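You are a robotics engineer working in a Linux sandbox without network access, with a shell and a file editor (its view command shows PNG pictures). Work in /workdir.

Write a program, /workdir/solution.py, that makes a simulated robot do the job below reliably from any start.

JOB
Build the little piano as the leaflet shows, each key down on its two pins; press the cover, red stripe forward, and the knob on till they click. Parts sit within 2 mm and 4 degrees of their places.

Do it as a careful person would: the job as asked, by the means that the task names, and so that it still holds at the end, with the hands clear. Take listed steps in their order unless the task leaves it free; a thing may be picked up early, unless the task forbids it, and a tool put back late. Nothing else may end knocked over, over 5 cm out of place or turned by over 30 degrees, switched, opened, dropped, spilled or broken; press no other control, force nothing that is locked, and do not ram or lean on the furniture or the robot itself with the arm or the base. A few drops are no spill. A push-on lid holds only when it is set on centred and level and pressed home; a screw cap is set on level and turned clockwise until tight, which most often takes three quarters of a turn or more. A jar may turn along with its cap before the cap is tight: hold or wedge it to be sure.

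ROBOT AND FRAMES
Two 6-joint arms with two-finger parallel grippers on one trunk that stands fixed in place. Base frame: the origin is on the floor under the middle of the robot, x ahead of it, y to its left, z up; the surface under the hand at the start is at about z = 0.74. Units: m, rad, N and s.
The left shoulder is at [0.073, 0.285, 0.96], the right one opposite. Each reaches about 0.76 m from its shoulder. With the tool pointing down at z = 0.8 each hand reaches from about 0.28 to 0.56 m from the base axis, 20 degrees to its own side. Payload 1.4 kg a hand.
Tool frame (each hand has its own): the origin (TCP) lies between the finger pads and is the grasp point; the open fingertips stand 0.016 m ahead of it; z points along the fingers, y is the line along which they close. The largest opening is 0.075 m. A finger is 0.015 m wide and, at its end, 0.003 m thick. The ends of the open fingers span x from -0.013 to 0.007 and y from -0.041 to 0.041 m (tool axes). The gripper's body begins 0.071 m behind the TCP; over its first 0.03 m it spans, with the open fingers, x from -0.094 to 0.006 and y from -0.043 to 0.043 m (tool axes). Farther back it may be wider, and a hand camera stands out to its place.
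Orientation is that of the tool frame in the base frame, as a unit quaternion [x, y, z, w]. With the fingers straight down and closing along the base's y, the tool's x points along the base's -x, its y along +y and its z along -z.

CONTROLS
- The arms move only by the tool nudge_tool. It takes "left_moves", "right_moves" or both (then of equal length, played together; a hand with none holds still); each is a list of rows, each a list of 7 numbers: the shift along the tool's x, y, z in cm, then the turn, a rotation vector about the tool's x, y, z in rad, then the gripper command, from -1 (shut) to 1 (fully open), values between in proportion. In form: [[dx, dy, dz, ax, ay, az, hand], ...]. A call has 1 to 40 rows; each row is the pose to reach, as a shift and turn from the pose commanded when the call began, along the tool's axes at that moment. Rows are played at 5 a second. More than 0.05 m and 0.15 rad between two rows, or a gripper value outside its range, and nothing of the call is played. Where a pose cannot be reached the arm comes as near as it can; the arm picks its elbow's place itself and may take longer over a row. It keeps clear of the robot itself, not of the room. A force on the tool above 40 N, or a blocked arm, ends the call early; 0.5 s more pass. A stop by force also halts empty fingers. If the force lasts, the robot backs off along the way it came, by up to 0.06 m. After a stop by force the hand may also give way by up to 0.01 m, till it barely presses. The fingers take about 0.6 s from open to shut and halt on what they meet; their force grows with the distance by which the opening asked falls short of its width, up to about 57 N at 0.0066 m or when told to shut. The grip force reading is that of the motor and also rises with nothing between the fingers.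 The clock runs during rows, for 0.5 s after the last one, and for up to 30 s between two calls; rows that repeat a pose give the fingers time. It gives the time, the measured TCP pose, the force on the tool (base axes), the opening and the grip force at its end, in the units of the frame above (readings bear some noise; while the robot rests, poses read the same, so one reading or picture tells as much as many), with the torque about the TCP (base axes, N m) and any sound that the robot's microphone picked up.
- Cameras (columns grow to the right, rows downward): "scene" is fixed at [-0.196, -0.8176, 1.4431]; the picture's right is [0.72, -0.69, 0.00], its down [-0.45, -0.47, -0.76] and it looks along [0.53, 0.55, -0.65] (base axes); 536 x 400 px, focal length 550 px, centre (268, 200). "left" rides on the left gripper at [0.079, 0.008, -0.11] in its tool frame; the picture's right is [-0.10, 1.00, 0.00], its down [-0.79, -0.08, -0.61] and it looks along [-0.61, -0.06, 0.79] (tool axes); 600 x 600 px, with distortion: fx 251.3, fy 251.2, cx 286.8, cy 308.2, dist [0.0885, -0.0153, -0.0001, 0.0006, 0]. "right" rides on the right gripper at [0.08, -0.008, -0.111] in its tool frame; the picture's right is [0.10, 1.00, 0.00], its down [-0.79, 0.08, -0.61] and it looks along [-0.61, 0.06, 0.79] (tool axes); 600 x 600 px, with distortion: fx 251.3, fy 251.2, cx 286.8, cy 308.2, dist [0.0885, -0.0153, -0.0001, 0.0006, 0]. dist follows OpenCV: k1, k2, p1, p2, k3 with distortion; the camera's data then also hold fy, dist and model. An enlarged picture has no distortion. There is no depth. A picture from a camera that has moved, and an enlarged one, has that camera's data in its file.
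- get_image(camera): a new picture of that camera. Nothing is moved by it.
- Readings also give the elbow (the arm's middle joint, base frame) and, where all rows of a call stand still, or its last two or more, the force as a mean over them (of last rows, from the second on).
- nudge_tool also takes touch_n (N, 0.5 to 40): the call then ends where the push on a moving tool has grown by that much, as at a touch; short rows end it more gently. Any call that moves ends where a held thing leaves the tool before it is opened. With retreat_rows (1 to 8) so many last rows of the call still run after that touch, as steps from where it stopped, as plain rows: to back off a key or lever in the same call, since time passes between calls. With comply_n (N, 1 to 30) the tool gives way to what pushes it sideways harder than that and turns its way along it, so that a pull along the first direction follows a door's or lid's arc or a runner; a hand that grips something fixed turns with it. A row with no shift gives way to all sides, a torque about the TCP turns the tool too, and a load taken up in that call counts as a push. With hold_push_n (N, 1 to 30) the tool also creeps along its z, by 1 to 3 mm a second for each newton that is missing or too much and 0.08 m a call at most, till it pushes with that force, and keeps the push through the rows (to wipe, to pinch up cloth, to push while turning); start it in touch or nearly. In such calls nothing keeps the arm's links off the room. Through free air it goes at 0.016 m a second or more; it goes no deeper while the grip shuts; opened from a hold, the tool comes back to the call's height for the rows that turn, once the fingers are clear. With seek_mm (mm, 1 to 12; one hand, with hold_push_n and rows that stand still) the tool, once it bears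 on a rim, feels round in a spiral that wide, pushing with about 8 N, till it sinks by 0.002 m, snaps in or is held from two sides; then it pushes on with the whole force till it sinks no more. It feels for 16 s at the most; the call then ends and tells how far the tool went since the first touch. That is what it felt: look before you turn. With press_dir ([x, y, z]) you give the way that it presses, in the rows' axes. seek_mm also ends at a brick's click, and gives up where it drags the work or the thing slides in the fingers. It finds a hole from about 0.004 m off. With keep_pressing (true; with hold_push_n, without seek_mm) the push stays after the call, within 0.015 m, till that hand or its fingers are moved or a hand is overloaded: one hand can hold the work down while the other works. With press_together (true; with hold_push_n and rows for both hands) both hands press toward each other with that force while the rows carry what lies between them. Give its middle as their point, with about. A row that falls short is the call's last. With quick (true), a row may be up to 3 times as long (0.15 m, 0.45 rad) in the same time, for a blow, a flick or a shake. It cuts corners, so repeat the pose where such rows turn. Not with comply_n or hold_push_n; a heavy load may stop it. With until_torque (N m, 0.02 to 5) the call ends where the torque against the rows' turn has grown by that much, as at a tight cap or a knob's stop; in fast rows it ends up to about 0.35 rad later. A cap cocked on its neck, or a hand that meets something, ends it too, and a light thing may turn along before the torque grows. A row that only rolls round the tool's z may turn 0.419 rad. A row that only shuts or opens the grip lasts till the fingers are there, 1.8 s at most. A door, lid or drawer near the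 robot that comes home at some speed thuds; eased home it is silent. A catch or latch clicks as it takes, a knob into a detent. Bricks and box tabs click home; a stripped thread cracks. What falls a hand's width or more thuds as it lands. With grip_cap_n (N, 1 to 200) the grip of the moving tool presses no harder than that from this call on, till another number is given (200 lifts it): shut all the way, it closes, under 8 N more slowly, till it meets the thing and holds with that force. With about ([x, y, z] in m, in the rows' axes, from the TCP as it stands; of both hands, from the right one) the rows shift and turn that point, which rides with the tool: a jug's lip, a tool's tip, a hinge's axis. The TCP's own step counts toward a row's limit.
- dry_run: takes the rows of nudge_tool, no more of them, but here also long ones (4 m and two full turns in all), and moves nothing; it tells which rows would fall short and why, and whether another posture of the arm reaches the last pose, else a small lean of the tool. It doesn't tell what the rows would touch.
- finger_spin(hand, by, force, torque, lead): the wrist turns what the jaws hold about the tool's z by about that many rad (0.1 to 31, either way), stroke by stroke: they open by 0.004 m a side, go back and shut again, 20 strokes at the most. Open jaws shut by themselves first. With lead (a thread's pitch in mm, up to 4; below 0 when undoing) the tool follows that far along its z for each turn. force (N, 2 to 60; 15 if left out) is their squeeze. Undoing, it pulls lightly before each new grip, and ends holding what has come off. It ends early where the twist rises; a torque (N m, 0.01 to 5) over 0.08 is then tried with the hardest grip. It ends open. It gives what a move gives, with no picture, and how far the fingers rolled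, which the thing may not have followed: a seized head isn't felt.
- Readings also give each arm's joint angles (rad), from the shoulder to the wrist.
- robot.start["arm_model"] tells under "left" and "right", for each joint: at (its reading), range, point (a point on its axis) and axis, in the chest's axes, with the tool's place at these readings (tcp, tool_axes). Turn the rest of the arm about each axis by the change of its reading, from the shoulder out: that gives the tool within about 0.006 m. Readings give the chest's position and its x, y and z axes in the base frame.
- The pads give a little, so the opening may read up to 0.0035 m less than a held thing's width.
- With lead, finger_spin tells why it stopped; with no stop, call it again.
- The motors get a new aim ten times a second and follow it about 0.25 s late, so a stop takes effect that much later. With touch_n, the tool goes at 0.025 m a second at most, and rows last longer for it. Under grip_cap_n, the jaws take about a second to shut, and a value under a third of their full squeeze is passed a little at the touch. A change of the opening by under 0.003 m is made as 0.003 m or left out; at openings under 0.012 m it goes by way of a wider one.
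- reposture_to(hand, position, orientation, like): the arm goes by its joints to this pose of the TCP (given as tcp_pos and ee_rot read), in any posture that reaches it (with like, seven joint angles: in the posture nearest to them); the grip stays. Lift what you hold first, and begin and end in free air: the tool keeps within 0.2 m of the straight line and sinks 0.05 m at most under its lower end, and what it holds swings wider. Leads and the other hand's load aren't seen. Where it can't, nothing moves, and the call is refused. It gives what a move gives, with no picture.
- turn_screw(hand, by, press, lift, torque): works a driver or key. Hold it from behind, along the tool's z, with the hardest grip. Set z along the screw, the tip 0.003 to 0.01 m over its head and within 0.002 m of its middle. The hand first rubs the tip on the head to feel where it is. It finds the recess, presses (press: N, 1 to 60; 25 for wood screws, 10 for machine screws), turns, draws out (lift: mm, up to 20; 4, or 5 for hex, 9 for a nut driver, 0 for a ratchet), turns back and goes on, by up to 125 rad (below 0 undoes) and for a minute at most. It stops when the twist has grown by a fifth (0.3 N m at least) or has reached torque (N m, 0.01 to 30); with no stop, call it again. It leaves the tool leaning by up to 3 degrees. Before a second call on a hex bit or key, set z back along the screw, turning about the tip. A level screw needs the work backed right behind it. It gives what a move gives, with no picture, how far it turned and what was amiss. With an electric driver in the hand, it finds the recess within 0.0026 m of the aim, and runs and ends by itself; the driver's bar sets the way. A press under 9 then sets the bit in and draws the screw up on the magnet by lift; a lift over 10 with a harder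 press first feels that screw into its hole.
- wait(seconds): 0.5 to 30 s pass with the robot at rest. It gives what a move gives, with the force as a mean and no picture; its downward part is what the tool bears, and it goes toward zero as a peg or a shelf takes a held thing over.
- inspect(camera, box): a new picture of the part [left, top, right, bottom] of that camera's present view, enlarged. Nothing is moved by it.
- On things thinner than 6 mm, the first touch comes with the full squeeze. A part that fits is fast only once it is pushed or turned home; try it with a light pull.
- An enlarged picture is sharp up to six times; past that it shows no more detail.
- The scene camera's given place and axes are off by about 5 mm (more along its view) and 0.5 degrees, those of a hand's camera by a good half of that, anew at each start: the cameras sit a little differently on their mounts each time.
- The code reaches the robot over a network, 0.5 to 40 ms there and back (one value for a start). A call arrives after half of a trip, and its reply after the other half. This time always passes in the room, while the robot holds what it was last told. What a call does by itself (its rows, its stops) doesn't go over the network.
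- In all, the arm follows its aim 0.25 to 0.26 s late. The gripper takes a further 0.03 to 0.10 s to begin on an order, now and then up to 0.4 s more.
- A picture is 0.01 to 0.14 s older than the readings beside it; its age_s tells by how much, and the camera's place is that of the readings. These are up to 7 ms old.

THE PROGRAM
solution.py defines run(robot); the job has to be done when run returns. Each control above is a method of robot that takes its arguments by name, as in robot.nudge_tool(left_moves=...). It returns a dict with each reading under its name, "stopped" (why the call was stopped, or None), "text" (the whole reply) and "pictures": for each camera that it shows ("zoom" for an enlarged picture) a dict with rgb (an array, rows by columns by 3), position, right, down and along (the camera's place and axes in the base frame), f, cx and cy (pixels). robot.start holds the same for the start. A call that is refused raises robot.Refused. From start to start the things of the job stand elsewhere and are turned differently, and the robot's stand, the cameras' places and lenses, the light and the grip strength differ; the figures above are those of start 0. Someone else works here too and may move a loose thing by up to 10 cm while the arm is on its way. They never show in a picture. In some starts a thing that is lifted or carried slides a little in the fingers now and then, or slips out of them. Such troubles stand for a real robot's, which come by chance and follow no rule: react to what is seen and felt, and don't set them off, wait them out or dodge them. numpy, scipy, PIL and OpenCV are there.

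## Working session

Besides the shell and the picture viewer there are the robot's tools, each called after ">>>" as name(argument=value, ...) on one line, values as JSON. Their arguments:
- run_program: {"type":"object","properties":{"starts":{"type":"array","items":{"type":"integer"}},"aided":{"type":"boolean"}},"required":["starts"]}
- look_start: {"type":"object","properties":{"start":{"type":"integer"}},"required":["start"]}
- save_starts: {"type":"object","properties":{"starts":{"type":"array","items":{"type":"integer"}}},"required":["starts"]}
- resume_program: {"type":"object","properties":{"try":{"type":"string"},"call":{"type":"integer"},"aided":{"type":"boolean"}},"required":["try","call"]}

Start 0 reads:
t: 0.0
left_tcp_pos: [0.2729, 0.0147, 0.9681]
left_ee_rot: [0.006, 1.0, -0.003, 0.005]
left_wrist_force: [0.0, -1.2, 0.5]
left_moment: [-0.02, 0.01, -0.03]
left_grip_width: 0.0749
left_grip_force: 0.2
left_joint angles: [0.841, 0.428, 0.0, 1.347, 1.354, 1.576, 0.829]
left_elbow: [0.1459, 0.2031, 1.2001]
right_tcp_pos: [0.2772, -0.1849, 1.0298]
right_ee_rot: [-0.002, 1.0, 0.005, 0.0]
right_wrist_force: [-0.9, -0.1, 0.1]
right_moment: [0.03, 0.01, 0.01]
right_grip_width: 0.0749
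right_grip_force: 0.2
right_joint angles: [0.41, 0.063, 0.0, 1.562, 1.513, 1.56, 0.405]
right_elbow: [0.094, -0.2849, 1.2231]
chest position: [0.0, 0.0, 0.9599]
chest axes: [[1.0, 0.0, 0.0], [0.0, 1.0, 0.0], [0.0, 0.0, 1.0]]
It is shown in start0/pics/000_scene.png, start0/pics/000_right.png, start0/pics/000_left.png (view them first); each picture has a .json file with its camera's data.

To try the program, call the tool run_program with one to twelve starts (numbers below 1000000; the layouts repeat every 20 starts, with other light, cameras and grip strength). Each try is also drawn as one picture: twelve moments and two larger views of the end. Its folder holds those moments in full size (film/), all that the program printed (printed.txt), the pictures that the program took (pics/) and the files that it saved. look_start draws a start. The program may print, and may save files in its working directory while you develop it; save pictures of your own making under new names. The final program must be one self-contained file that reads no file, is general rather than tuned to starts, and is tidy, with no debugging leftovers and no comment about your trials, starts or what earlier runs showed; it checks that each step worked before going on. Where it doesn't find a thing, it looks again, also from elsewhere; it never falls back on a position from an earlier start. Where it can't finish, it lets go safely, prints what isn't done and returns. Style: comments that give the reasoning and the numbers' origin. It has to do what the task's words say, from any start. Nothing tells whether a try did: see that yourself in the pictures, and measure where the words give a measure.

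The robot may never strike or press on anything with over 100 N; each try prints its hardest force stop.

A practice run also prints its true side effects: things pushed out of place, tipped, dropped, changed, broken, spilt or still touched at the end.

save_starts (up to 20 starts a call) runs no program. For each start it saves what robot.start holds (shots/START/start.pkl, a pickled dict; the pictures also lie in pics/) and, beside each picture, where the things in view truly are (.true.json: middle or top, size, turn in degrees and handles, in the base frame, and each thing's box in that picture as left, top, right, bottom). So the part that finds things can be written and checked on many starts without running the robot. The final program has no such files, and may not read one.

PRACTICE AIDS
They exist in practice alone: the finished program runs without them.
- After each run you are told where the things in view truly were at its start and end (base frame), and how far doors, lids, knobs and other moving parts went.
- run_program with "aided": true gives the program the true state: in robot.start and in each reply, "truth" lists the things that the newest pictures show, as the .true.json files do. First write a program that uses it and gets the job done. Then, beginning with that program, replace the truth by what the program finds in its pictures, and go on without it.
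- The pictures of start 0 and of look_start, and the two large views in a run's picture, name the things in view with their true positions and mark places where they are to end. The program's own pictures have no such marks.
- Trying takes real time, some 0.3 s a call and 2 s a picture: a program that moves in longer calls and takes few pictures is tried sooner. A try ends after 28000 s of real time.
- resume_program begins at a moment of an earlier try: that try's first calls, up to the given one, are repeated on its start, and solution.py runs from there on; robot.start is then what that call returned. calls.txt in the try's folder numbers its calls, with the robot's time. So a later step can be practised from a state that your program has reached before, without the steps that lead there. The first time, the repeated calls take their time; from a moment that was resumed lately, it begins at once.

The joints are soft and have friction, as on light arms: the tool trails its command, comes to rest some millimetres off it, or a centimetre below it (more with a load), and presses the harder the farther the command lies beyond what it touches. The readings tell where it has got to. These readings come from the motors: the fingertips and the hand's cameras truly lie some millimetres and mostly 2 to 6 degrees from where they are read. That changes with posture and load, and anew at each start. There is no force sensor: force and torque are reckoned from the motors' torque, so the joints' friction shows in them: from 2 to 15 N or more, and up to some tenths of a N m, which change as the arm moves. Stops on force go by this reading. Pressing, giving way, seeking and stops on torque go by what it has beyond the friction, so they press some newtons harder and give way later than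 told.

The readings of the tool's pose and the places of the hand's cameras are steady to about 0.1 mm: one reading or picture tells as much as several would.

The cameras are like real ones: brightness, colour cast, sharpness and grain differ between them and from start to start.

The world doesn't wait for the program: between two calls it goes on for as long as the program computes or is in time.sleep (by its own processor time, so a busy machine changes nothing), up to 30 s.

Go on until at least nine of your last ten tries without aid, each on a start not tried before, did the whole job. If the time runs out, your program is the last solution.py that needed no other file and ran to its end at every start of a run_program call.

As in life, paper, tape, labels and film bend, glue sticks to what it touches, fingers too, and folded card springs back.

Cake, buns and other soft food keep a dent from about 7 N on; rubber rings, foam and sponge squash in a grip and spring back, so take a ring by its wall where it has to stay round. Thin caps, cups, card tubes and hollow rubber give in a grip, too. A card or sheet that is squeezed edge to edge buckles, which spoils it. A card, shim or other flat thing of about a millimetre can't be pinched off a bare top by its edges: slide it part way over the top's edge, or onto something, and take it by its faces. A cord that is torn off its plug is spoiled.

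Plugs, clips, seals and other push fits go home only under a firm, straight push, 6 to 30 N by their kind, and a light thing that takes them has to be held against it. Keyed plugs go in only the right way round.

```bash
cd /workdir; ls -laR . | head -50; for f in start0/pics/*.json; do echo $f; cat $f; echo; done; nproc; free -g; python3 -c "import cv2, scipy, numpy; print(cv2.__version__, scipy.__version__, numpy.__version__)"
```

```text
.:
total 16
drwxr-xr-x  4 agent agent 4096 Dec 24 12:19 .
drwxr-xr-x 22 root  root  4096 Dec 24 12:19 ..
drwxr-xr-x  2 agent agent 4096 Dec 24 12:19 pics
drwxr-xr-x  3 agent agent 4096 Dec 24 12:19 start0

./pics:
total 8
drwxr-xr-x 2 agent agent 4096 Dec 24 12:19 .
drwxr-xr-x 4 agent agent 4096 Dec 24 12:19 ..

./start0:
total 12
drwxr-xr-x 3 agent agent 4096 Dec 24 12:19 .
drwxr-xr-x 4 agent agent 4096 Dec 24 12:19 ..
drwxr-xr-x 2 agent agent 4096 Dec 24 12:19 pics

./start0/pics:
total 1304
drwxr-xr-x 2 agent agent   4096 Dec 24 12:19 .
drwxr-xr-x 3 agent agent   4096 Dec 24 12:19 ..
-rw-r--r-- 1 agent agent    279 Jan  1  1970 000_left.json
-rw-r--r-- 1 agent agent 460754 Jan  1  1970 000_left.png
-rw-r--r-- 1 agent agent    276 Jan  1  1970 000_right.json
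-rw-r--r-- 1 agent agent 438127 Jan  1  1970 000_right.png
-rw-r--r-- 1 agent agent    199 Jan  1  1970 000_scene.json
-rw-r--r-- 1 agent agent 412167 Jan  1  1970 000_scene.png
start0/pics/000_left.json
{"position": [0.1943, 0.0249, 1.0762], "right": [0.1104, 0.9939, -0.0032], "down": [0.7788, -0.0845, 0.6216], "along": [0.6176, -0.0711, -0.7834], "f": 251.3, "cx": 286.8, "cy": 308.2, "fy": 251.2, "dist": [0.0885, -0.0153, -0.0001, 0.0006, 0], "model": "radial", "age_s": 0.019}
start0/pics/000_right.json
{"position": [0.1984, -0.1932, 1.1406], "right": [-0.1016, 0.9948, 0.0111], "down": [0.786, 0.0735, 0.6138], "along": [0.6098, 0.071, -0.7893], "f": 251.3, "cx": 286.8, "cy": 308.2, "fy": 251.2, "dist": [0.0885, -0.0153, -0.0001, 0.0006, 0], "model": "radial", "age_s": 0.037}
start0/pics/000_scene.json
{"position": [-0.196, -0.8176, 1.4431], "right": [0.7211, -0.6928, 0.0], "down": [-0.4476, -0.4659, -0.7633], "along": [0.5288, 0.5504, -0.6461], "f": 549.5, "cx": 268.0, "cy": 200.0, "age_s": 0.049}
2
               total        used        free      shared  buff/cache   available
Mem:               3           0           3           0           0           3
Swap:              0           0           0
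4.12.0 1.16.1 2.3.5
```

View /workdir/start0/pics/000_scene.png

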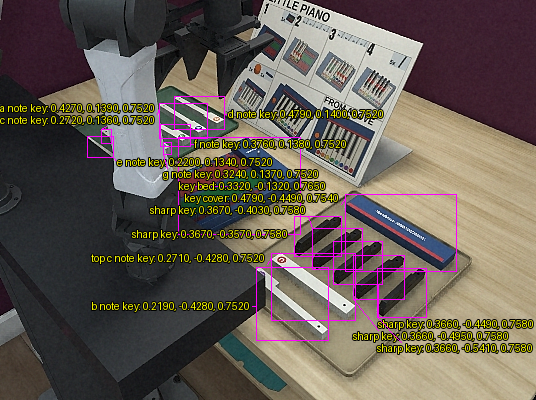

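View /workdir/start0/pics/000_left.png

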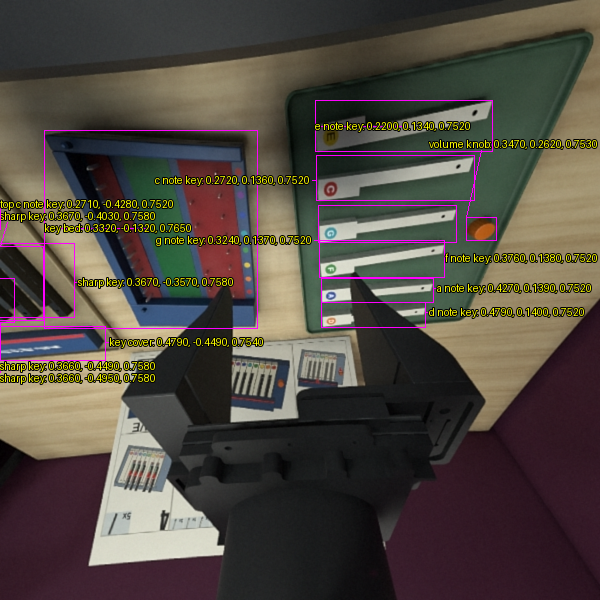

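View /workdir/start0/pics/000_right.png

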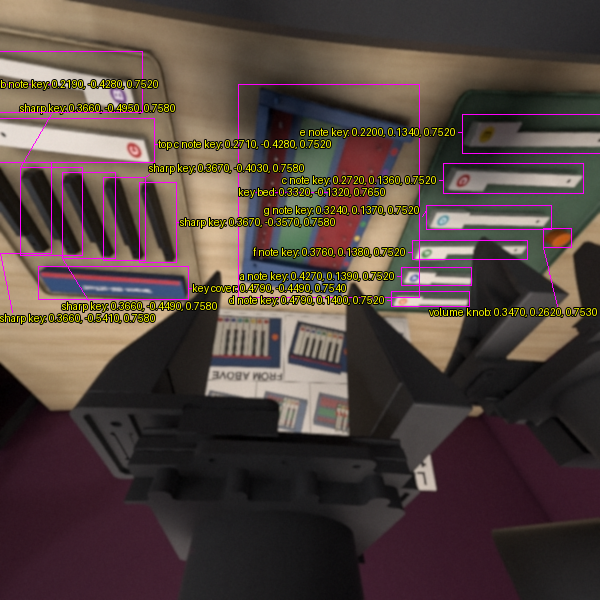

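>>> save_starts(starts=[0,1,2,3,4,5,6,7,8,9,10,11,12,13,14,15,16,17,18,19])

```text
shots/0: start.pkl, pics/000_scene.true.json, pics/000_right.true.json, pics/000_left.true.json
shots/1: start.pkl, pics/000_scene.true.json, pics/000_right.true.json, pics/000_left.true.json
shots/2: start.pkl, pics/000_scene.true.json, pics/000_right.true.json, pics/000_left.true.json
shots/3: start.pkl, pics/000_scene.true.json, pics/000_right.true.json, pics/000_left.true.json
shots/4: start.pkl, pics/000_scene.true.json, pics/000_right.true.json, pics/000_left.true.json
shots/5: start.pkl, pics/000_scene.true.json, pics/000_right.true.json, pics/000_left.true.json
shots/6: start.pkl, pics/000_scene.true.json, pics/000_right.true.json, pics/000_left.true.json
shots/7: start.pkl, pics/000_scene.true.json, pics/000_right.true.json, pics/000_left.true.json
shots/8: start.pkl, pics/000_scene.true.json, pics/000_right.true.json, pics/000_left.true.json
shots/9: start.pkl, pics/000_scene.true.json, pics/000_right.true.json, pics/000_left.true.json
shots/10: start.pkl, pics/000_scene.true.json, pics/000_right.true.json, pics/000_left.true.json
shots/11: start.pkl, pics/000_scene.true.json, pics/000_right.true.json, pics/000_left.true.json
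shots/12: start.pkl, pics/000_scene.true.json, pics/000_right.true.json, pics/000_left.true.json
shots/13: start.pkl, pics/000_scene.true.json, pics/000_right.true.json, pics/000_left.true.json
shots/14: start.pkl, pics/000_scene.true.json, pics/000_right.true.json, pics/000_left.true.json
shots/15: start.pkl, pics/000_scene.true.json, pics/000_right.true.json, pics/000_left.true.json
shots/16: start.pkl, pics/000_scene.true.json, pics/000_right.true.json, pics/000_left.true.json
shots/17: start.pkl, pics/000_scene.true.json, pics/000_right.true.json, pics/000_left.true.json
shots/18: start.pkl, pics/000_scene.true.json, pics/000_right.true.json, pics/000_left.true.json
shots/19: start.pkl, pics/000_scene.true.json, pics/000_right.true.json, pics/000_left.true.json
```

>>> look_start(start=1)

```text
t: 0.0
left_tcp_pos: [0.2514, 0.1042, 1.023]
left_ee_rot: [0.004, 1.0, -0.006, 0.0]
left_wrist_force: [-0.3, -0.1, -0.7]
left_moment: [0.02, -0.01, 0.01]
left_grip_width: 0.0751
left_grip_force: 0.1
left_joint angles: [0.691, 0.138, 0.0, 1.506, 1.491, 1.562, 0.681]
left_elbow: [0.103, 0.264, 1.222]
right_tcp_pos: [0.2986, -0.1473, 0.9662]
right_ee_rot: [-0.004, 1.0, 0.006, -0.001]
right_wrist_force: [-0.7, 0.3, -0.6]
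right_moment: [0.01, 0.0, 0.0]
right_grip_width: 0.0751
right_grip_force: 0.1
right_joint angles: [0.49, 0.183, 0.0, 1.679, 1.274, 1.559, 0.483]
right_elbow: [0.12, -0.2681, 1.2199]
chest position: [-0.0, -0.0001, 0.96]
chest axes: [[1.0, 0.0004, 0.0], [-0.0004, 1.0, 0.0], [0.0, 0.0, 1.0]]
pictures: runs/002_start1/pics/000_scene.png, runs/002_start1/pics/000_right.png, runs/002_start1/pics/000_left.png
```

```bash
cd /workdir; ls -R shots/0 runs; cat shots/0/pics/000_scene.true.json | python3 -m json.tool | head -150; python3 -c "
import pickle
s=pickle.load(open('shots/0/start.pkl','rb'))
for k,v in s.items():
    if k=='pictures':
        for c,p in v.items(): print(c,{a:(b if a!='rgb' else b.shape) for a,b in p.items()})
    else: print(k,repr(v))
"
```

```text
runs:
002_start1

runs/002_start1:
pics

runs/002_start1/pics:
000_left.json
000_left.png
000_right.json
000_right.png
000_scene.json
000_scene.png

shots/0:
pics
start.pkl

shots/0/pics:
000_left.json
000_left.png
000_left.true.json
000_right.json
000_right.png
000_right.true.json
000_scene.json
000_scene.png
000_scene.true.json
{
    "time_s": 0.0,
    "things": [
        {
            "name": "key bed",
            "centre": [
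                0.332,
                -0.132,
                0.765
            ],
            "size": [
                0.248,
                0.183,
                0.05
            ],
            "yaw": 173.0,
            "tilt": 0,
            "foot_top_z": [
                0.74,
                0.79
            ],
            "box": [
                178,
                137,
                300,
                234
            ]
        },
        {
            "name": "c note key",
            "centre": [
                0.272,
                0.136,
                0.752
            ],
            "size": [
                0.022,
                0.165,
                0.016
            ],
            "yaw": 0.0,
            "tilt": 0,
            "foot_top_z": [
                0.744,
                0.76
            ],
            "box": [
                101,
                129,
                111,
                143
            ]
        },
        {
            "name": "sharp key",
            "centre": [
                0.367,
                -0.357,
                0.758
            ],
            "size": [
                0.012,
                0.116,
                0.028
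            ],
            "yaw": -88.0,
            "tilt": 0,
            "foot_top_z": [
                0.744,
                0.771
            ],
            "box": [
                294,
                216,
                341,
                256
            ]
        },
        {
            "name": "d note key",
            "centre": [
                0.479,
                0.14,
                0.752
            ],
            "size": [
                0.022,
                0.165,
                0.016
            ],
            "yaw": 2.0,
            "tilt": 0,
            "foot_top_z": [
                0.744,
                0.76
            ],
            "box": [
                174,
                96,
                224,
                129
            ]
        },
        {
            "name": "sharp key",
            "centre": [
                0.367,
                -0.403,
                0.758
            ],
            "size": [
                0.012,
                0.116,
                0.028
            ],
            "yaw": -91.0,
            "tilt": 0,
            "foot_top_z": [
                0.744,
                0.771
            ],
            "box": [
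                312,
                228,
                362,
                269
            ]
        },
        {
            "name": "e note key",
            "centre": [
                0.22,
                0.134,
                0.752
            ],
            "size": [
                0.023,
                0.165,
                0.016
            ],
            "yaw": 2.0,
            "tilt": 0,
            "foot_top_z": [
                0.744,
                0.76
            ],
            "box": [
                87,
                136,
                113,
stopped None
text 't: 0.0\nleft_tcp_pos: [0.2729, 0.0147, 0.9681]\nleft_ee_rot: [0.006, 1.0, -0.003, 0.005]\nleft_wrist_force: [0.0, -1.2, 0.5]\nleft_moment: [-0.02, 0.01, -0.03]\nleft_grip_width: 0.0749\nleft_grip_force: 0.2\nleft_joint angles: [0.841, 0.428, 0.0, 1.347, 1.354, 1.576, 0.829]\nleft_elbow: [0.1459, 0.2031, 1.2001]\nright_tcp_pos: [0.2772, -0.1849, 1.0298]\nright_ee_rot: [-0.002, 1.0, 0.005, 0.0]\nright_wrist_force: [-0.9, -0.1, 0.1]\nright_moment: [0.03, 0.01, 0.01]\nright_grip_width: 0.0749\nright_grip_force: 0.2\nright_joint angles: [0.41, 0.063, 0.0, 1.562, 1.513, 1.56, 0.405]\nright_elbow: [0.094, -0.2849, 1.2231]\nchest position: [0.0, 0.0, 0.9599]\nchest axes: [[1.0, 0.0, 0.0], [0.0, 1.0, 0.0], [0.0, 0.0, 1.0]]'
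t 0.0
left_tcp_pos [0.2729, 0.0147, 0.9681]
left_ee_rot [0.006, 1.0, -0.003, 0.005]
left_wrist_force [0.0, -1.2, 0.5]
left_moment [-0.02, 0.01, -0.03]
left_grip_width 0.0749
left_grip_force 0.2
left_joint angles [0.841, 0.428, 0.0, 1.347, 1.354, 1.576, 0.829]
left_elbow [0.1459, 0.2031, 1.2001]
right_tcp_pos [0.2772, -0.1849, 1.0298]
right_ee_rot [-0.002, 1.0, 0.005, 0.0]
right_wrist_force [-0.9, -0.1, 0.1]
right_moment [0.03, 0.01, 0.01]
right_grip_width 0.0749
right_grip_force 0.2
right_joint angles [0.41, 0.063, 0.0, 1.562, 1.513, 1.56, 0.405]
right_elbow [0.094, -0.2849, 1.2231]
chest position [0.0, 0.0, 0.9599]
chest axes [[1.0, 0.0, 0.0], [0.0, 1.0, 0.0], [0.0, 0.0, 1.0]]
scene {'position': array([-0.196 , -0.8176,  1.4431]), 'right': array([ 0.7211, -0.6928,  0.    ]), 'down': array([-0.4476, -0.4659, -0.7633]), 'along': array([ 0.5288,  0.5504, -0.6461]), 'f': 549.5, 'cx': 268.0, 'cy': 200.0, 'age_s': 0.049, 'rgb': (400, 536, 3)}
right {'position': array([ 0.1984, -0.1932,  1.1406]), 'right': array([-0.1016,  0.9948,  0.0111]), 'down': array([0.786 , 0.0735, 0.6138]), 'along': array([ 0.6098,  0.071 , -0.7893]), 'f': 251.3, 'cx': 286.8, 'cy': 308.2, 'fy': 251.2, 'dist': array([ 0.0885, -0.0153, -0.0001,  0.0006,  0.    ]), 'model': 'radial', 'age_s': 0.037, 'rgb': (600, 600, 3)}
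left {'position': array([0.1943, 0.0249, 1.0762]), 'right': array([ 0.1104,  0.9939, -0.0032]), 'down': array([ 0.7788, -0.0845,  0.6216]), 'along': array([ 0.6176, -0.0711, -0.7834]), 'f': 251.3, 'cx': 286.8, 'cy': 308.2, 'fy': 251.2, 'dist': array([ 0.0885, -0.0153, -0.0001,  0.0006,  0.    ]), 'model': 'radial', 'age_s': 0.019, 'rgb': (600, 600, 3)}
arm_model {'left': {'at': [0.8409, 0.42813, 0.0, 1.34792, 1.35438, 1.57551, 0.82833], 'range': [[-2.58309, 3.01942], [-1.53589, 2.05949], [0.0, 0.0], [0.03491, 3.05433], [-1.53589, 1.53589], [0.03491, 3.10669], [-2.05949, 2.05949]], 'point': [[0.06, 0.3, -0.0409], [0.0733, 0.2851, 0.0], [0.0733, 0.2851, 0.0], [0.1464, 0.2034, 0.2402], [0.3145, 0.0155, 0.2489], [0.3414, -0.0145, 0.1754], [0.3155, 0.0148, 0.1397]], 'axis': [[0.0, 0.0, -1.0], [0.7452, 0.6668, 0.0], [0.0, 0.0, 0.0], [0.7452, 0.6668, 0.0], [0.7452, 0.6668, 0.0], [0.6668, -0.7452, 0.011], [-0.0109, 0.0051, 0.9999]], 'slides': [False, False, False, False, False, False, False], 'tcp': [0.2729, 0.0146, 0.0082], 'tool_axes': [[-0.9999, 0.0125, -0.0109], [0.0125, 0.9999, -0.0049], [0.0109, -0.0051, -0.9999]]}, 'right': {'at': [0.40945, 0.06301, 0.0, 1.56155, 1.5125, 1.56102, 0.40509], 'range': [[-2.58309, 3.01942], [-1.53589, 2.05949], [0.0, 0.0], [0.03491, 3.05433], [-1.53589, 1.53589], [0.03491, 3.10669], [-2.05949, 2.05949]], 'point': [[0.06, -0.3, -0.0409], [0.0783, -0.292, 0.0], [0.0783, -0.292, 0.0], [0.0936, -0.2854, 0.2635], [0.321, -0.1867, 0.3102], [0.3575, -0.1709, 0.2364], [0.3213, -0.1862, 0.2009]], 'axis': [[0.0, 0.0, 1.0], [-0.3981, 0.9174, 0.0], [0.0, 0.0, 0.0], [-0.3981, 0.9174, 0.0], [-0.3981, 0.9174, 0.0], [-0.9173, -0.3981, -0.0045], [0.0002, 0.0108, -0.9999]], 'slides': [False, False, False, False, False, False, False], 'tcp': [0.2773, -0.185, 0.0699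], 'tool_axes': [[-1.0, -0.0043, -0.0003], [-0.0043, 0.9999, 0.0108], [0.0002, 0.0108, -0.9999]]}}
```

```bash
cd /workdir; mkdir -p view; python3 -c "
from PIL import Image
ims=[Image.open(f'shots/{i}/pics/000_scene.png') for i in range(20)]
W,H=ims[0].size
for k in range(2):
    m=Image.new('RGB',(W*3,H*4))
    for i,im in enumerate(ims[k*10:k*10+10]): m.paste(im,((i%3)*W,(i//3)*H))
    m.save(f'view/scenes{k}.png')
"
```

```text
(no output)
```

View /workdir/view/scenes0.png

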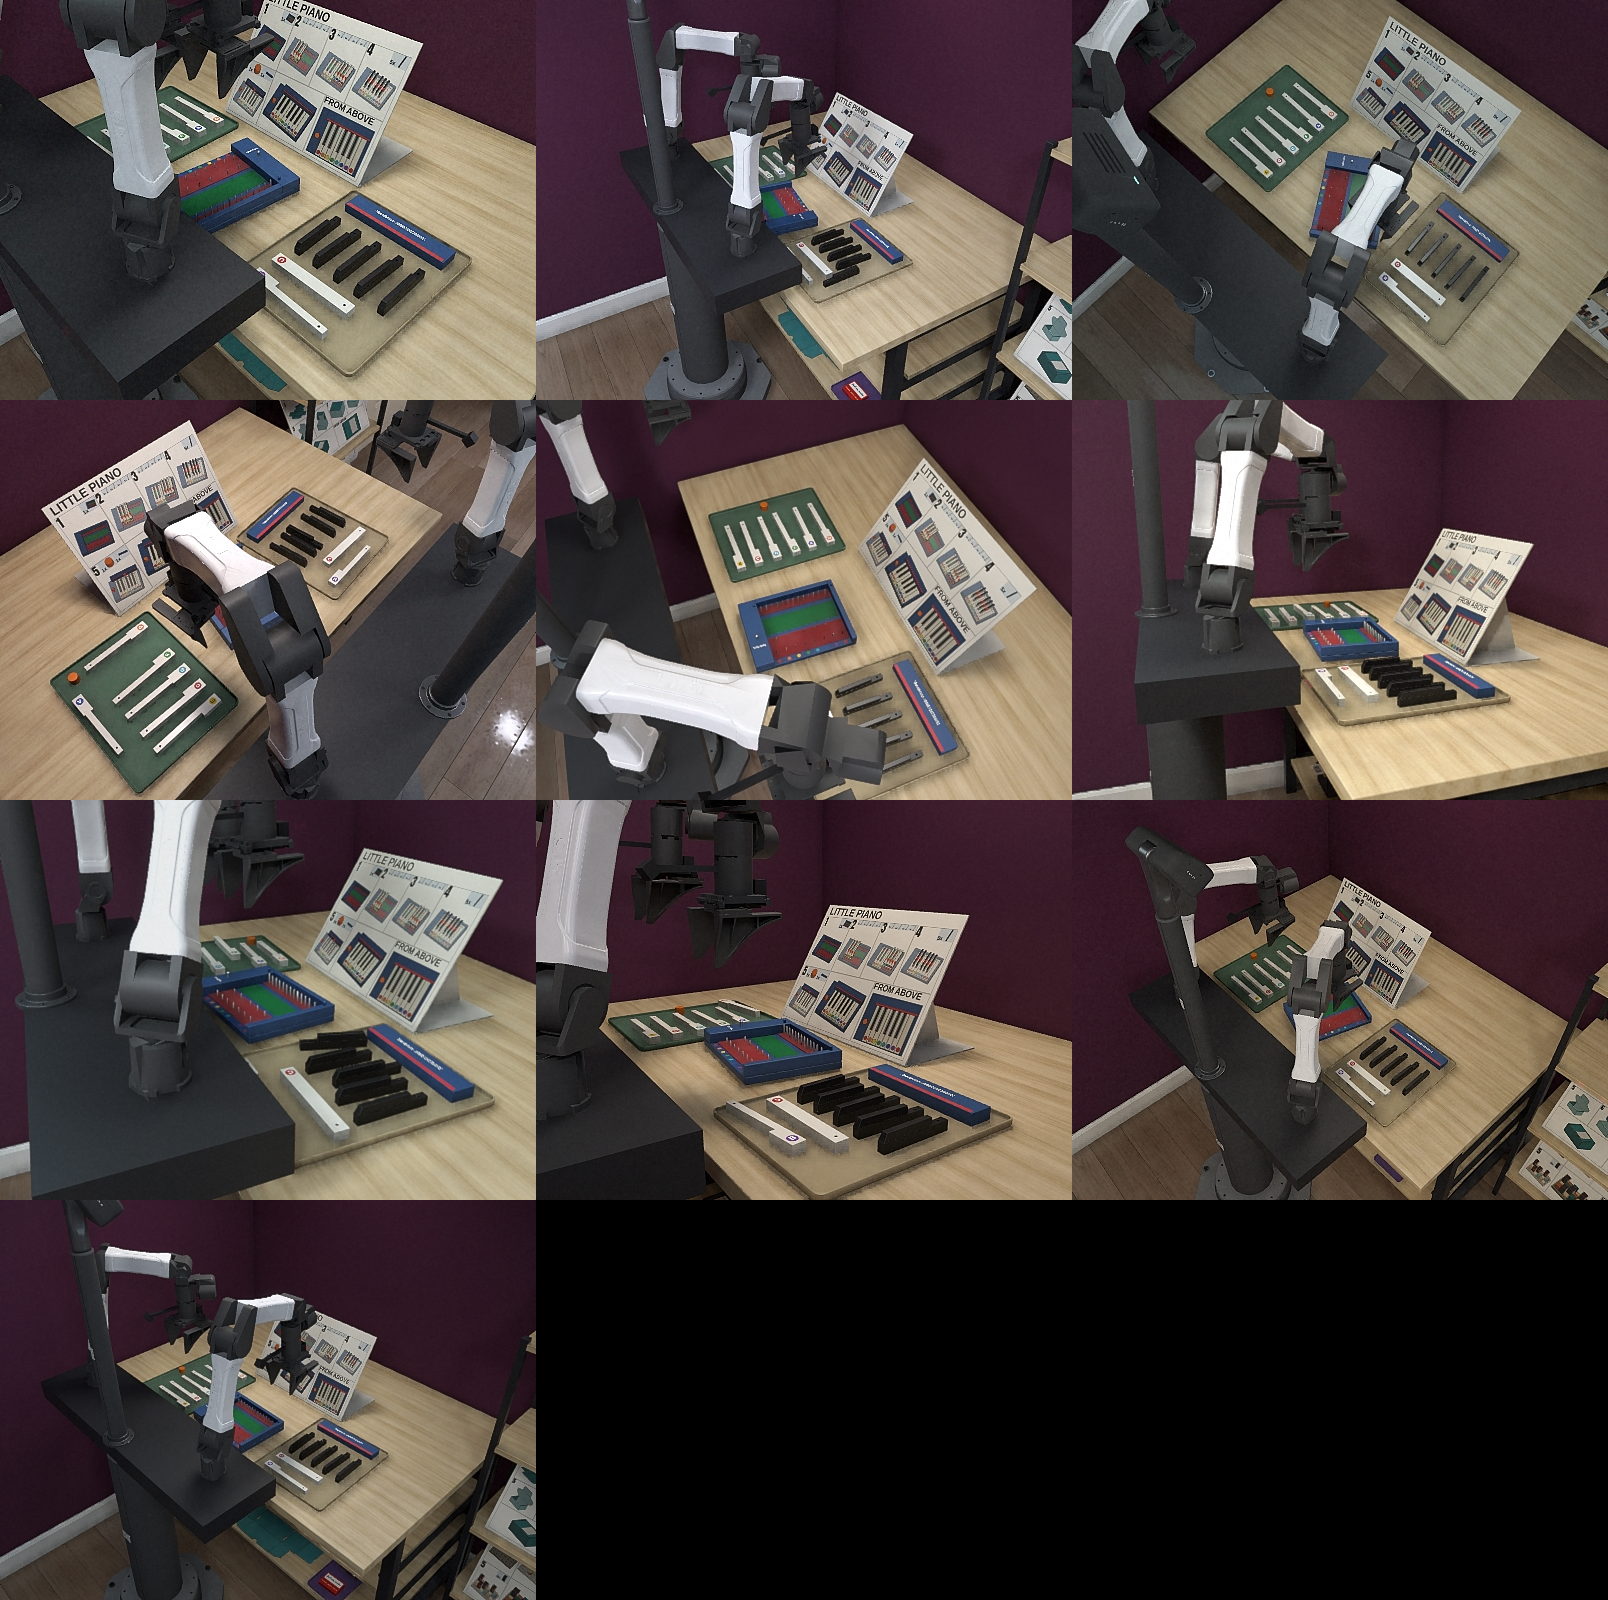

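```bash
cd /workdir; python3 -c "
import json,pickle
for i in range(20):
    T={}
    for c in ['scene','left','right']:
        d=json.load(open(f'shots/{i}/pics/000_{c}.true.json'))
        for t in d['things']:
            T[(t['name'],tuple(t['centre']))]=t
        ex={k:v for k,v in d.items() if k not in('things','time_s')}
        if ex and i==0: print(ex)
    print('--- start',i)
    if i==0:
        for k,t in sorted(T.items()): print({a:b for a,b in t.items() if a!='box'})
    else:
        print('; '.join('%s %.3f %.3f %.0f'%(t['name'].replace(' note key','').replace(' key',''),t['centre'][0],t['centre'][1],t['yaw']) for k,t in sorted(T.items())), 'z',[t['foot_top_z'] for k,t in T.items() if k[0]=='key bed'])
"
```

```text
--- start 0
{'name': 'a note key', 'centre': [0.427, 0.139, 0.752], 'size': [0.022, 0.165, 0.016], 'yaw': 0.0, 'tilt': 0, 'foot_top_z': [0.744, 0.76]}
{'name': 'b note key', 'centre': [0.219, -0.428, 0.752], 'size': [0.023, 0.165, 0.016], 'yaw': 179.0, 'tilt': 0, 'foot_top_z': [0.744, 0.76]}
{'name': 'c note key', 'centre': [0.272, 0.136, 0.752], 'size': [0.022, 0.165, 0.016], 'yaw': 0.0, 'tilt': 0, 'foot_top_z': [0.744, 0.76]}
{'name': 'd note key', 'centre': [0.479, 0.14, 0.752], 'size': [0.022, 0.165, 0.016], 'yaw': 2.0, 'tilt': 0, 'foot_top_z': [0.744, 0.76]}
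{'name': 'e note key', 'centre': [0.22, 0.134, 0.752], 'size': [0.023, 0.165, 0.016], 'yaw': 2.0, 'tilt': 0, 'foot_top_z': [0.744, 0.76]}
{'name': 'f note key', 'centre': [0.376, 0.138, 0.752], 'size': [0.022, 0.165, 0.016], 'yaw': 3.0, 'tilt': 0, 'foot_top_z': [0.744, 0.76]}
{'name': 'g note key', 'centre': [0.324, 0.137, 0.752], 'size': [0.022, 0.165, 0.016], 'yaw': 1.0, 'tilt': 0, 'foot_top_z': [0.744, 0.76]}
{'name': 'key bed', 'centre': [0.332, -0.132, 0.765], 'size': [0.248, 0.183, 0.05], 'yaw': 173.0, 'tilt': 0, 'foot_top_z': [0.74, 0.79]}
{'name': 'key cover', 'centre': [0.479, -0.449, 0.754], 'size': [0.217, 0.04, 0.02], 'yaw': -90.0, 'tilt': 0, 'foot_top_z': [0.744, 0.764]}
{'name': 'sharp key', 'centre': [0.366, -0.541, 0.758], 'size': [0.012, 0.116, 0.028], 'yaw': -89.0, 'tilt': 0, 'foot_top_z': [0.744, 0.771]}
{'name': 'sharp key', 'centre': [0.366, -0.495, 0.758], 'size': [0.012, 0.116, 0.028], 'yaw': -92.0, 'tilt': 0, 'foot_top_z': [0.744, 0.771]}
{'name': 'sharp key', 'centre': [0.366, -0.449, 0.758], 'size': [0.012, 0.116, 0.028], 'yaw': -90.0, 'tilt': 0, 'foot_top_z': [0.744, 0.771]}
{'name': 'sharp key', 'centre': [0.367, -0.403, 0.758], 'size': [0.012, 0.116, 0.028], 'yaw': -91.0, 'tilt': 0, 'foot_top_z': [0.744, 0.771]}
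{'name': 'sharp key', 'centre': [0.367, -0.357, 0.758], 'size': [0.012, 0.116, 0.028], 'yaw': -88.0, 'tilt': 0, 'foot_top_z': [0.744, 0.771]}
{'name': 'top c note key', 'centre': [0.271, -0.428, 0.752], 'size': [0.023, 0.165, 0.016], 'yaw': -179.0, 'tilt': 0, 'foot_top_z': [0.744, 0.76]}
{'name': 'volume knob', 'centre': [0.347, 0.262, 0.753], 'size': [0.024, 0.024, 0.018], 'yaw': -89.0, 'tilt': 0, 'foot_top_z': [0.744, 0.762]}
--- start 1
a 0.426 0.238 -1; b 0.215 -0.320 179; c 0.270 0.238 -1; d 0.478 0.238 1; e 0.218 0.238 1; f 0.374 0.238 2; g 0.323 0.248 -3; key bed 0.304 -0.035 81; key cover 0.475 -0.340 -90; sharp 0.294 -0.426 91; sharp 0.363 -0.386 -92; sharp 0.363 -0.340 -90; sharp 0.363 -0.294 -91; sharp 0.363 -0.248 -88; top c 0.267 -0.320 -179; volume knob 0.348 0.363 -90 z [[0.74, 0.79]]
--- start 2
a 0.530 0.202 -3; b 0.315 -0.370 179; c 0.374 0.207 -3; d 0.582 0.201 -1; e 0.322 0.208 -1; f 0.478 0.204 0; g 0.426 0.205 -2; key bed 0.421 -0.090 -149; key cover 0.575 -0.390 -90; sharp 0.462 -0.482 -89; sharp 0.462 -0.436 -92; sharp 0.462 -0.344 -91; sharp 0.462 -0.298 -88; sharp 0.463 -0.390 -90; top c 0.367 -0.370 -179; volume knob 0.515 0.320 -7 z [[0.74, 0.79]]
--- start 3
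a 0.454 0.467 87; b 0.316 -0.229 -178; c 0.367 0.340 -4; d 0.574 0.328 -2; e 0.315 0.343 -2; f 0.470 0.334 -1; g 0.419 0.337 -3; key bed 0.472 0.038 -14; key cover 0.577 -0.236 -87; sharp 0.460 -0.150 -85; sharp 0.462 -0.196 -88; sharp 0.465 -0.224 95; sharp 0.467 -0.287 -89; sharp 0.469 -0.333 -86; top c 0.364 -0.273 180; volume knob 0.582 0.440 -39 z [[0.74, 0.79]]
--- start 4
a 0.575 0.244 -2; b 0.366 -0.328 178; c 0.419 0.246 -2; d 0.627 0.243 0; e 0.367 0.247 0; f 0.523 0.245 1; g 0.471 0.246 -1; key bed 0.439 -0.056 -3; key cover 0.626 -0.351 -91; sharp 0.512 -0.442 -90; sharp 0.512 -0.396 -93; sharp 0.513 -0.350 -91; sharp 0.514 -0.304 -92; sharp 0.514 -0.258 -89; top c 0.418 -0.328 -180; volume knob 0.499 0.370 -91 z [[0.74, 0.79]]
--- start 5
a 0.470 0.304 -2; b 0.265 -0.270 179; c 0.314 0.307 -2; d 0.522 0.303 0; e 0.262 0.308 0; f 0.418 0.305 1; g 0.370 0.342 2; key bed 0.398 0.016 -95; key cover 0.525 -0.290 -90; sharp 0.412 -0.382 -89; sharp 0.412 -0.336 -92; sharp 0.412 -0.244 -91; sharp 0.412 -0.198 -88; sharp 0.413 -0.290 -90; top c 0.317 -0.270 -179; volume knob 0.470 0.420 56 z [[0.74, 0.79]]
--- start 6
a 0.430 0.342 -4; b 0.215 -0.220 179; c 0.274 0.350 -4; d 0.482 0.340 -2; e 0.222 0.352 -2; f 0.394 0.427 -3; g 0.326 0.347 -3; key bed 0.335 0.064 -84; key cover 0.475 -0.240 -90; sharp 0.362 -0.332 -89; sharp 0.362 -0.286 -92; sharp 0.362 -0.194 -91; sharp 0.381 -0.245 -92; sharp 0.385 -0.138 73; top c 0.271 -0.272 180; volume knob 0.474 0.450 73 z [[0.74, 0.79]]
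--- start 7
a 0.523 0.283 -1; b 0.311 -0.261 8; c 0.367 0.283 -1; d 0.580 0.353 -173; e 0.315 0.283 1; f 0.471 0.283 2; g 0.419 0.283 0; key bed 0.475 0.010 -97; key cover 0.575 -0.300 -89; sharp 0.461 -0.257 -90; sharp 0.461 -0.211 -87; sharp 0.462 -0.303 -89; sharp 0.463 -0.349 -91; sharp 0.464 -0.395 -88; top c 0.367 -0.285 -178; volume knob 0.445 0.408 -90 z [[0.74, 0.79]]
--- start 8
a 0.476 0.288 -1; b 0.270 -0.281 180; c 0.320 0.288 -1; d 0.528 0.288 1; e 0.268 0.288 1; f 0.424 0.288 2; g 0.372 0.288 0; key bed 0.405 0.003 -17; key cover 0.531 -0.298 -89; sharp 0.417 -0.207 -87; sharp 0.418 -0.299 -89; sharp 0.418 -0.253 -90; sharp 0.419 -0.391 -88; sharp 0.419 -0.345 -91; top c 0.322 -0.280 -178; volume knob 0.398 0.413 -90 z [[0.74, 0.79]]
--- start 9
a 0.476 0.188 -1; b 0.269 -0.371 -179; c 0.320 0.188 -1; d 0.528 0.188 1; e 0.268 0.188 1; f 0.424 0.188 2; g 0.372 0.188 0; key bed 0.341 -0.075 -91; key cover 0.530 -0.382 -88; sharp 0.414 -0.294 -86; sharp 0.416 -0.340 -89; sharp 0.417 -0.386 -88; sharp 0.419 -0.432 -90; sharp 0.420 -0.478 -87; top c 0.321 -0.369 -177; volume knob 0.398 0.313 -90 z [[0.74, 0.79]]
--- start 10
a 0.526 0.238 -1; b 0.324 -0.324 178; c 0.370 0.238 -1; d 0.578 0.238 1; e 0.318 0.238 1; f 0.474 0.238 2; g 0.422 0.238 0; key bed 0.467 -0.033 1; key cover 0.584 -0.350 -91; sharp 0.468 -0.409 88; sharp 0.469 -0.440 -90; sharp 0.471 -0.348 -91; sharp 0.472 -0.302 -92; sharp 0.474 -0.256 -89; top c 0.376 -0.325 180; volume knob 0.527 0.367 24 z [[0.74, 0.79]]
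--- start 11
a 0.581 0.239 1; b 0.365 -0.320 179; c 0.425 0.235 1; d 0.633 0.241 3; e 0.373 0.233 3; f 0.529 0.238 4; g 0.477 0.236 2; green tray 0.503 0.259 -88; key bed 0.509 -0.026 164; key cover 0.625 -0.340 -90; sharp 0.512 -0.432 -89; sharp 0.512 -0.386 -92; sharp 0.512 -0.294 -91; sharp 0.512 -0.248 -88; sharp 0.513 -0.340 -90; top c 0.417 -0.320 -179 z [[0.74, 0.79]]
--- start 12
a 0.476 0.288 -1; b 0.265 -0.272 174; c 0.320 0.288 -1; d 0.533 0.377 0; e 0.268 0.288 1; f 0.424 0.288 2; g 0.372 0.288 0; key bed 0.401 0.019 -88; key cover 0.523 -0.313 -95; sharp 0.403 -0.396 -94; sharp 0.407 -0.350 -97; sharp 0.411 -0.304 -95; sharp 0.415 -0.258 -96; sharp 0.418 -0.212 -93; top c 0.317 -0.276 176; volume knob 0.414 0.420 81 z [[0.74, 0.79]]
--- start 13
a 0.430 0.144 -1; b 0.215 -0.428 179; c 0.274 0.145 -1; d 0.482 0.144 1; e 0.222 0.145 1; f 0.378 0.144 2; g 0.326 0.145 0; key bed 0.314 -0.143 -163; key cover 0.475 -0.448 -90; sharp 0.363 -0.540 -89; sharp 0.363 -0.494 -92; sharp 0.363 -0.448 -90; sharp 0.363 -0.402 -91; sharp 0.363 -0.356 -88; top c 0.267 -0.428 -179; volume knob 0.352 0.270 -90 z [[0.74, 0.79]]
--- start 14
a 0.426 0.288 -1; b 0.215 -0.270 179; c 0.270 0.288 -1; d 0.478 0.288 1; e 0.218 0.288 1; f 0.374 0.288 2; g 0.322 0.288 0; key bed 0.310 0.018 -169; key cover 0.475 -0.290 -90; sharp 0.338 -0.383 83; sharp 0.362 -0.336 -92; sharp 0.362 -0.244 -91; sharp 0.362 -0.198 -88; sharp 0.363 -0.290 -90; top c 0.267 -0.270 -179; volume knob 0.348 0.413 -90 z [[0.74, 0.79]]
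--- start 15
a 0.526 0.238 -1; b 0.319 -0.340 -179; c 0.370 0.238 -1; d 0.578 0.238 1; e 0.318 0.238 1; f 0.474 0.238 2; g 0.422 0.238 0; key bed 0.446 -0.057 -89; key cover 0.580 -0.353 -88; sharp 0.465 -0.264 -86; sharp 0.466 -0.310 -89; sharp 0.467 -0.356 -88; sharp 0.469 -0.402 -90; sharp 0.470 -0.448 -87; top c 0.371 -0.338 -177; volume knob 0.448 0.363 -90 z [[0.74, 0.79]]
--- start 16
a 0.526 0.138 -1; b 0.315 -0.421 -179; c 0.370 0.138 -1; d 0.578 0.138 1; e 0.318 0.138 1; f 0.474 0.138 2; g 0.422 0.138 0; key bed 0.439 -0.144 178; key cover 0.576 -0.432 -88; sharp 0.359 -0.527 -81; sharp 0.460 -0.344 -86; sharp 0.462 -0.390 -89; sharp 0.463 -0.436 -88; sharp 0.465 -0.482 -90; top c 0.367 -0.419 -177; volume knob 0.529 0.270 59 z [[0.74, 0.79]]
--- start 17
a 0.519 0.235 -4; b 0.315 -0.320 179; c 0.363 0.244 -4; d 0.571 0.232 -2; e 0.311 0.247 -2; f 0.467 0.238 -1; g 0.417 0.230 170; key bed 0.362 -0.031 84; key cover 0.575 -0.340 -90; sharp 0.463 -0.432 -89; sharp 0.463 -0.386 -92; sharp 0.463 -0.340 -90; sharp 0.463 -0.294 -91; sharp 0.463 -0.248 -88; top c 0.367 -0.320 -179; volume knob 0.448 0.364 -93 z [[0.74, 0.79]]
--- start 18
a 0.419 0.343 -3; b 0.215 -0.220 179; c 0.264 0.350 -3; d 0.471 0.341 -1; e 0.212 0.352 -1; f 0.367 0.345 0; g 0.315 0.348 -2; key bed 0.374 0.025 -1; key cover 0.475 -0.240 -90; sharp 0.363 -0.332 -89; sharp 0.363 -0.286 -92; sharp 0.363 -0.240 -90; sharp 0.363 -0.194 -91; sharp 0.363 -0.148 -88; top c 0.267 -0.220 -179; volume knob 0.452 0.471 95 z [[0.74, 0.79]]
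--- start 19
a 0.426 0.188 -1; b 0.218 -0.375 177; c 0.270 0.188 -1; d 0.478 0.188 1; e 0.218 0.188 1; f 0.374 0.188 2; g 0.322 0.188 0; key bed 0.340 -0.064 -178; key cover 0.477 -0.404 -92; sharp 0.361 -0.492 -91; sharp 0.363 -0.446 -94; sharp 0.364 -0.400 -92; sharp 0.366 -0.354 -93; sharp 0.367 -0.308 -90; top c 0.269 -0.377 179; volume knob 0.358 0.317 -19 z [[0.74, 0.79]]
```

```bash
cd /workdir; cat > solution.py <<'EOF'
import numpy as np, os, time, pickle
from scipy.spatial.transform import Rotation as Rot
def run(robot):
    print(os.getcwd(), os.listdir('.'), os.path.exists('/workdir'))
    print([k for k in dir(robot) if not k.startswith('_')])
    print(robot.start.keys())
    print(robot.start.get('truth'))
    r=robot.inspect(camera='scene',box=[220,95,400,275])
    print(r['text'], r.keys())
    print({k:{a:(b if a!='rgb' else b.shape) for a,b in v.items()} for k,v in r['pictures'].items()})
    for box in ([250,100,330,180],[320,105,400,185],[225,165,305,245],[290,175,380,265],[160,210,280,300]):
        r=robot.inspect(camera='scene',box=box)
    r=robot.nudge_tool(right_moves=[[0,0,-1,0,0,0,1]])
    print(r['text'], r.keys(), r['pictures'].keys())
    r=robot.dry_run(right_moves=[[0,0,-1,0,0,0,1],[30,0,-1,0,0,0,1]])
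    print(r['text'], r.keys())
    r=robot.wait(seconds=0.5)
    print(r['text'], r.keys())
    r=robot.get_image(camera='left')
    print(r['text'], r.keys())
EOF
```

```text
(no output)
```

>>> run_program(starts=[7], aided=true)

```text
start 7: the program ran to its end; ended at 2 s after 10 calls; force stops 0; side effects: none; picture: runs/003_start7/film.png
truly, at the start (base frame, m): key bed middle [0.475, 0.01, 0.765], turned -97.0 degrees; c note key middle [0.367, 0.283, 0.752], turned -1.0 degrees; sharp key middle [0.461, -0.211, 0.758], turned -87.0 degrees; d note key middle [0.58, 0.353, 0.752], turned -173.0 degrees; sharp key middle [0.461, -0.257, 0.758], turned -90.0 degrees; e note key middle [0.315, 0.283, 0.752], turned 1.0 degrees; f note key middle [0.471, 0.283, 0.752], turned 2.0 degrees; sharp key middle [0.462, -0.303, 0.758], turned -89.0 degrees; g note key middle [0.419, 0.283, 0.752], turned 0.0 degrees; sharp key middle [0.463, -0.349, 0.758], turned -91.0 degrees; a note key middle [0.523, 0.283, 0.752], turned -1.0 degrees; sharp key middle [0.464, -0.395, 0.758], turned -88.0 degrees; b note key middle [0.311, -0.261, 0.752], turned 8.0 degrees; top c note key middle [0.367, -0.285, 0.752], turned -178.0 degrees; key cover middle [0.575, -0.3, 0.754], turned -89.0 degrees; volume knob middle [0.445, 0.408, 0.753], turned -90.0 degrees
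truly, at the end (base frame, m): key bed middle [0.475, 0.01, 0.765], turned -97.0 degrees; c note key middle [0.367, 0.283, 0.752], turned -1.0 degrees; sharp key middle [0.461, -0.211, 0.758], turned -87.0 degrees; d note key middle [0.58, 0.353, 0.752], turned -173.0 degrees; sharp key middle [0.461, -0.257, 0.758], turned -90.0 degrees; e note key middle [0.315, 0.283, 0.752], turned 1.0 degrees; f note key middle [0.471, 0.283, 0.752], turned 2.0 degrees; sharp key middle [0.462, -0.303, 0.758], turned -89.0 degrees; g note key middle [0.419, 0.283, 0.752], turned 0.0 degrees; sharp key middle [0.463, -0.349, 0.758], turned -91.0 degrees; a note key middle [0.523, 0.283, 0.752], turned -1.0 degrees; sharp key middle [0.464, -0.395, 0.758], turned -88.0 degrees; b note key middle [0.311, -0.261, 0.752], turned 8.0 degrees; top c note key middle [0.367, -0.285, 0.752], turned -178.0 degrees; key cover middle [0.575, -0.3, 0.754], turned -89.0 degrees; volume knob middle [0.445, 0.408, 0.753], turned -90.0 degrees
st_force: [0.5, 0.3, 0.2]
left_moment: [0.01, -0.02, -0.01]
left_grip_width: 0.0752
left_grip_force: 0.1
left_joint angles: [0.482, 0.182, 0.0, 1.501, 1.45, 1.559, 0.476]
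left_elbow: [0.1199, 0.269, 1.2201]
right_tcp_pos: [0.3148, -0.1024, 0.9719]
right_ee_rot: [-0.007, 1.0, 0.004, -0.002]
right_wrist_force: [-1.3, 0.4, -1.5]
right_moment: [-0.02, -0.01, 0.01]
right_grip_width: 0.0752
right_grip_force: 0.0
right_joint angles: [0.581, 0.332, 0.0, 1.47, 1.339, 1.56, 0.567]
right_elbow: [0.1491, -0.2421, 1.2098]
right joints allow a turn about the tool's z of: [1.396, -2.793]
chest position: [-0.0001, 0.0002, 0.9599]
chest axes: [[1.0, 0.0, 0.0], [0.0, 1.0, 0.0], [0.0, 0.0, 1.0]] dict_keys(['stopped', 'text', 't', 'left_tcp_pos', 'left_ee_rot', 'left_wrist_force', 'left_moment', 'left_grip_width', 'left_grip_force', 'left_joint angles', 'left_elbow', 'right_tcp_pos', 'right_ee_rot', 'right_wrist_force', 'right_moment', 'right_grip_width', 'right_grip_force', 'right_joint angles', 'right_elbow', "right joints allow a turn about the tool's z of", 'chest position', 'chest axes', 'truth', 'pictures']) dict_keys([])
every row is in reach dict_keys(['stopped', 'text', 'every row is in reach', 'truth', 'pictures'])
t: 2.0
left_tcp_pos: [0.2984, 0.1506, 1.0112]
left_ee_rot: [0.003, 1.0, -0.007, 0.001]
left_wrist_force: [-0.3, 0.4, -0.9]
left_mean force: [-0.41, -0.06, -0.07]
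left_moment: [-0.03, 0.04, 0.01]
left_grip_width: 0.0752
left_grip_force: 0.0
left_joint angles: [0.482, 0.182, 0.0, 1.501, 1.45, 1.559, 0.476]
left_elbow: [0.1199, 0.269, 1.2201]
right_tcp_pos: [0.3138, -0.1033, 0.9726]
right_ee_rot: [-0.007, 1.0, 0.002, -0.004]
right_wrist_force: [-0.9, -0.3, -1.5]
right_mean force: [-1.16, -0.65, -1.32]
right_moment: [0.0, -0.02, 0.0]
right_grip_width: 0.0752
right_grip_force: 0.0
right_joint angles: [0.581, 0.332, 0.0, 1.47, 1.346, 1.56, 0.567]
right_elbow: [0.1491, -0.2421, 1.2098]
chest position: [-0.0001, 0.0002, 0.9599]
chest axes: [[1.0, 0.0, 0.0], [0.0, 1.0, 0.0], [0.0, 0.0, 1.0]] dict_keys(['stopped', 'text', 't', 'left_tcp_pos', 'left_ee_rot', 'left_wrist_force', 'left_mean force', 'left_moment', 'left_grip_width', 'left_grip_force', 'left_joint angles', 'left_elbow', 'right_tcp_pos', 'right_ee_rot', 'right_wrist_force', 'right_mean force', 'right_moment', 'right_grip_width', 'right_grip_force', 'right_joint angles', 'right_elbow', 'chest position', 'chest axes', 'truth', 'pictures'])
taken dict_keys(['stopped', 'text', 'taken', 'truth', 'pictures'])
```

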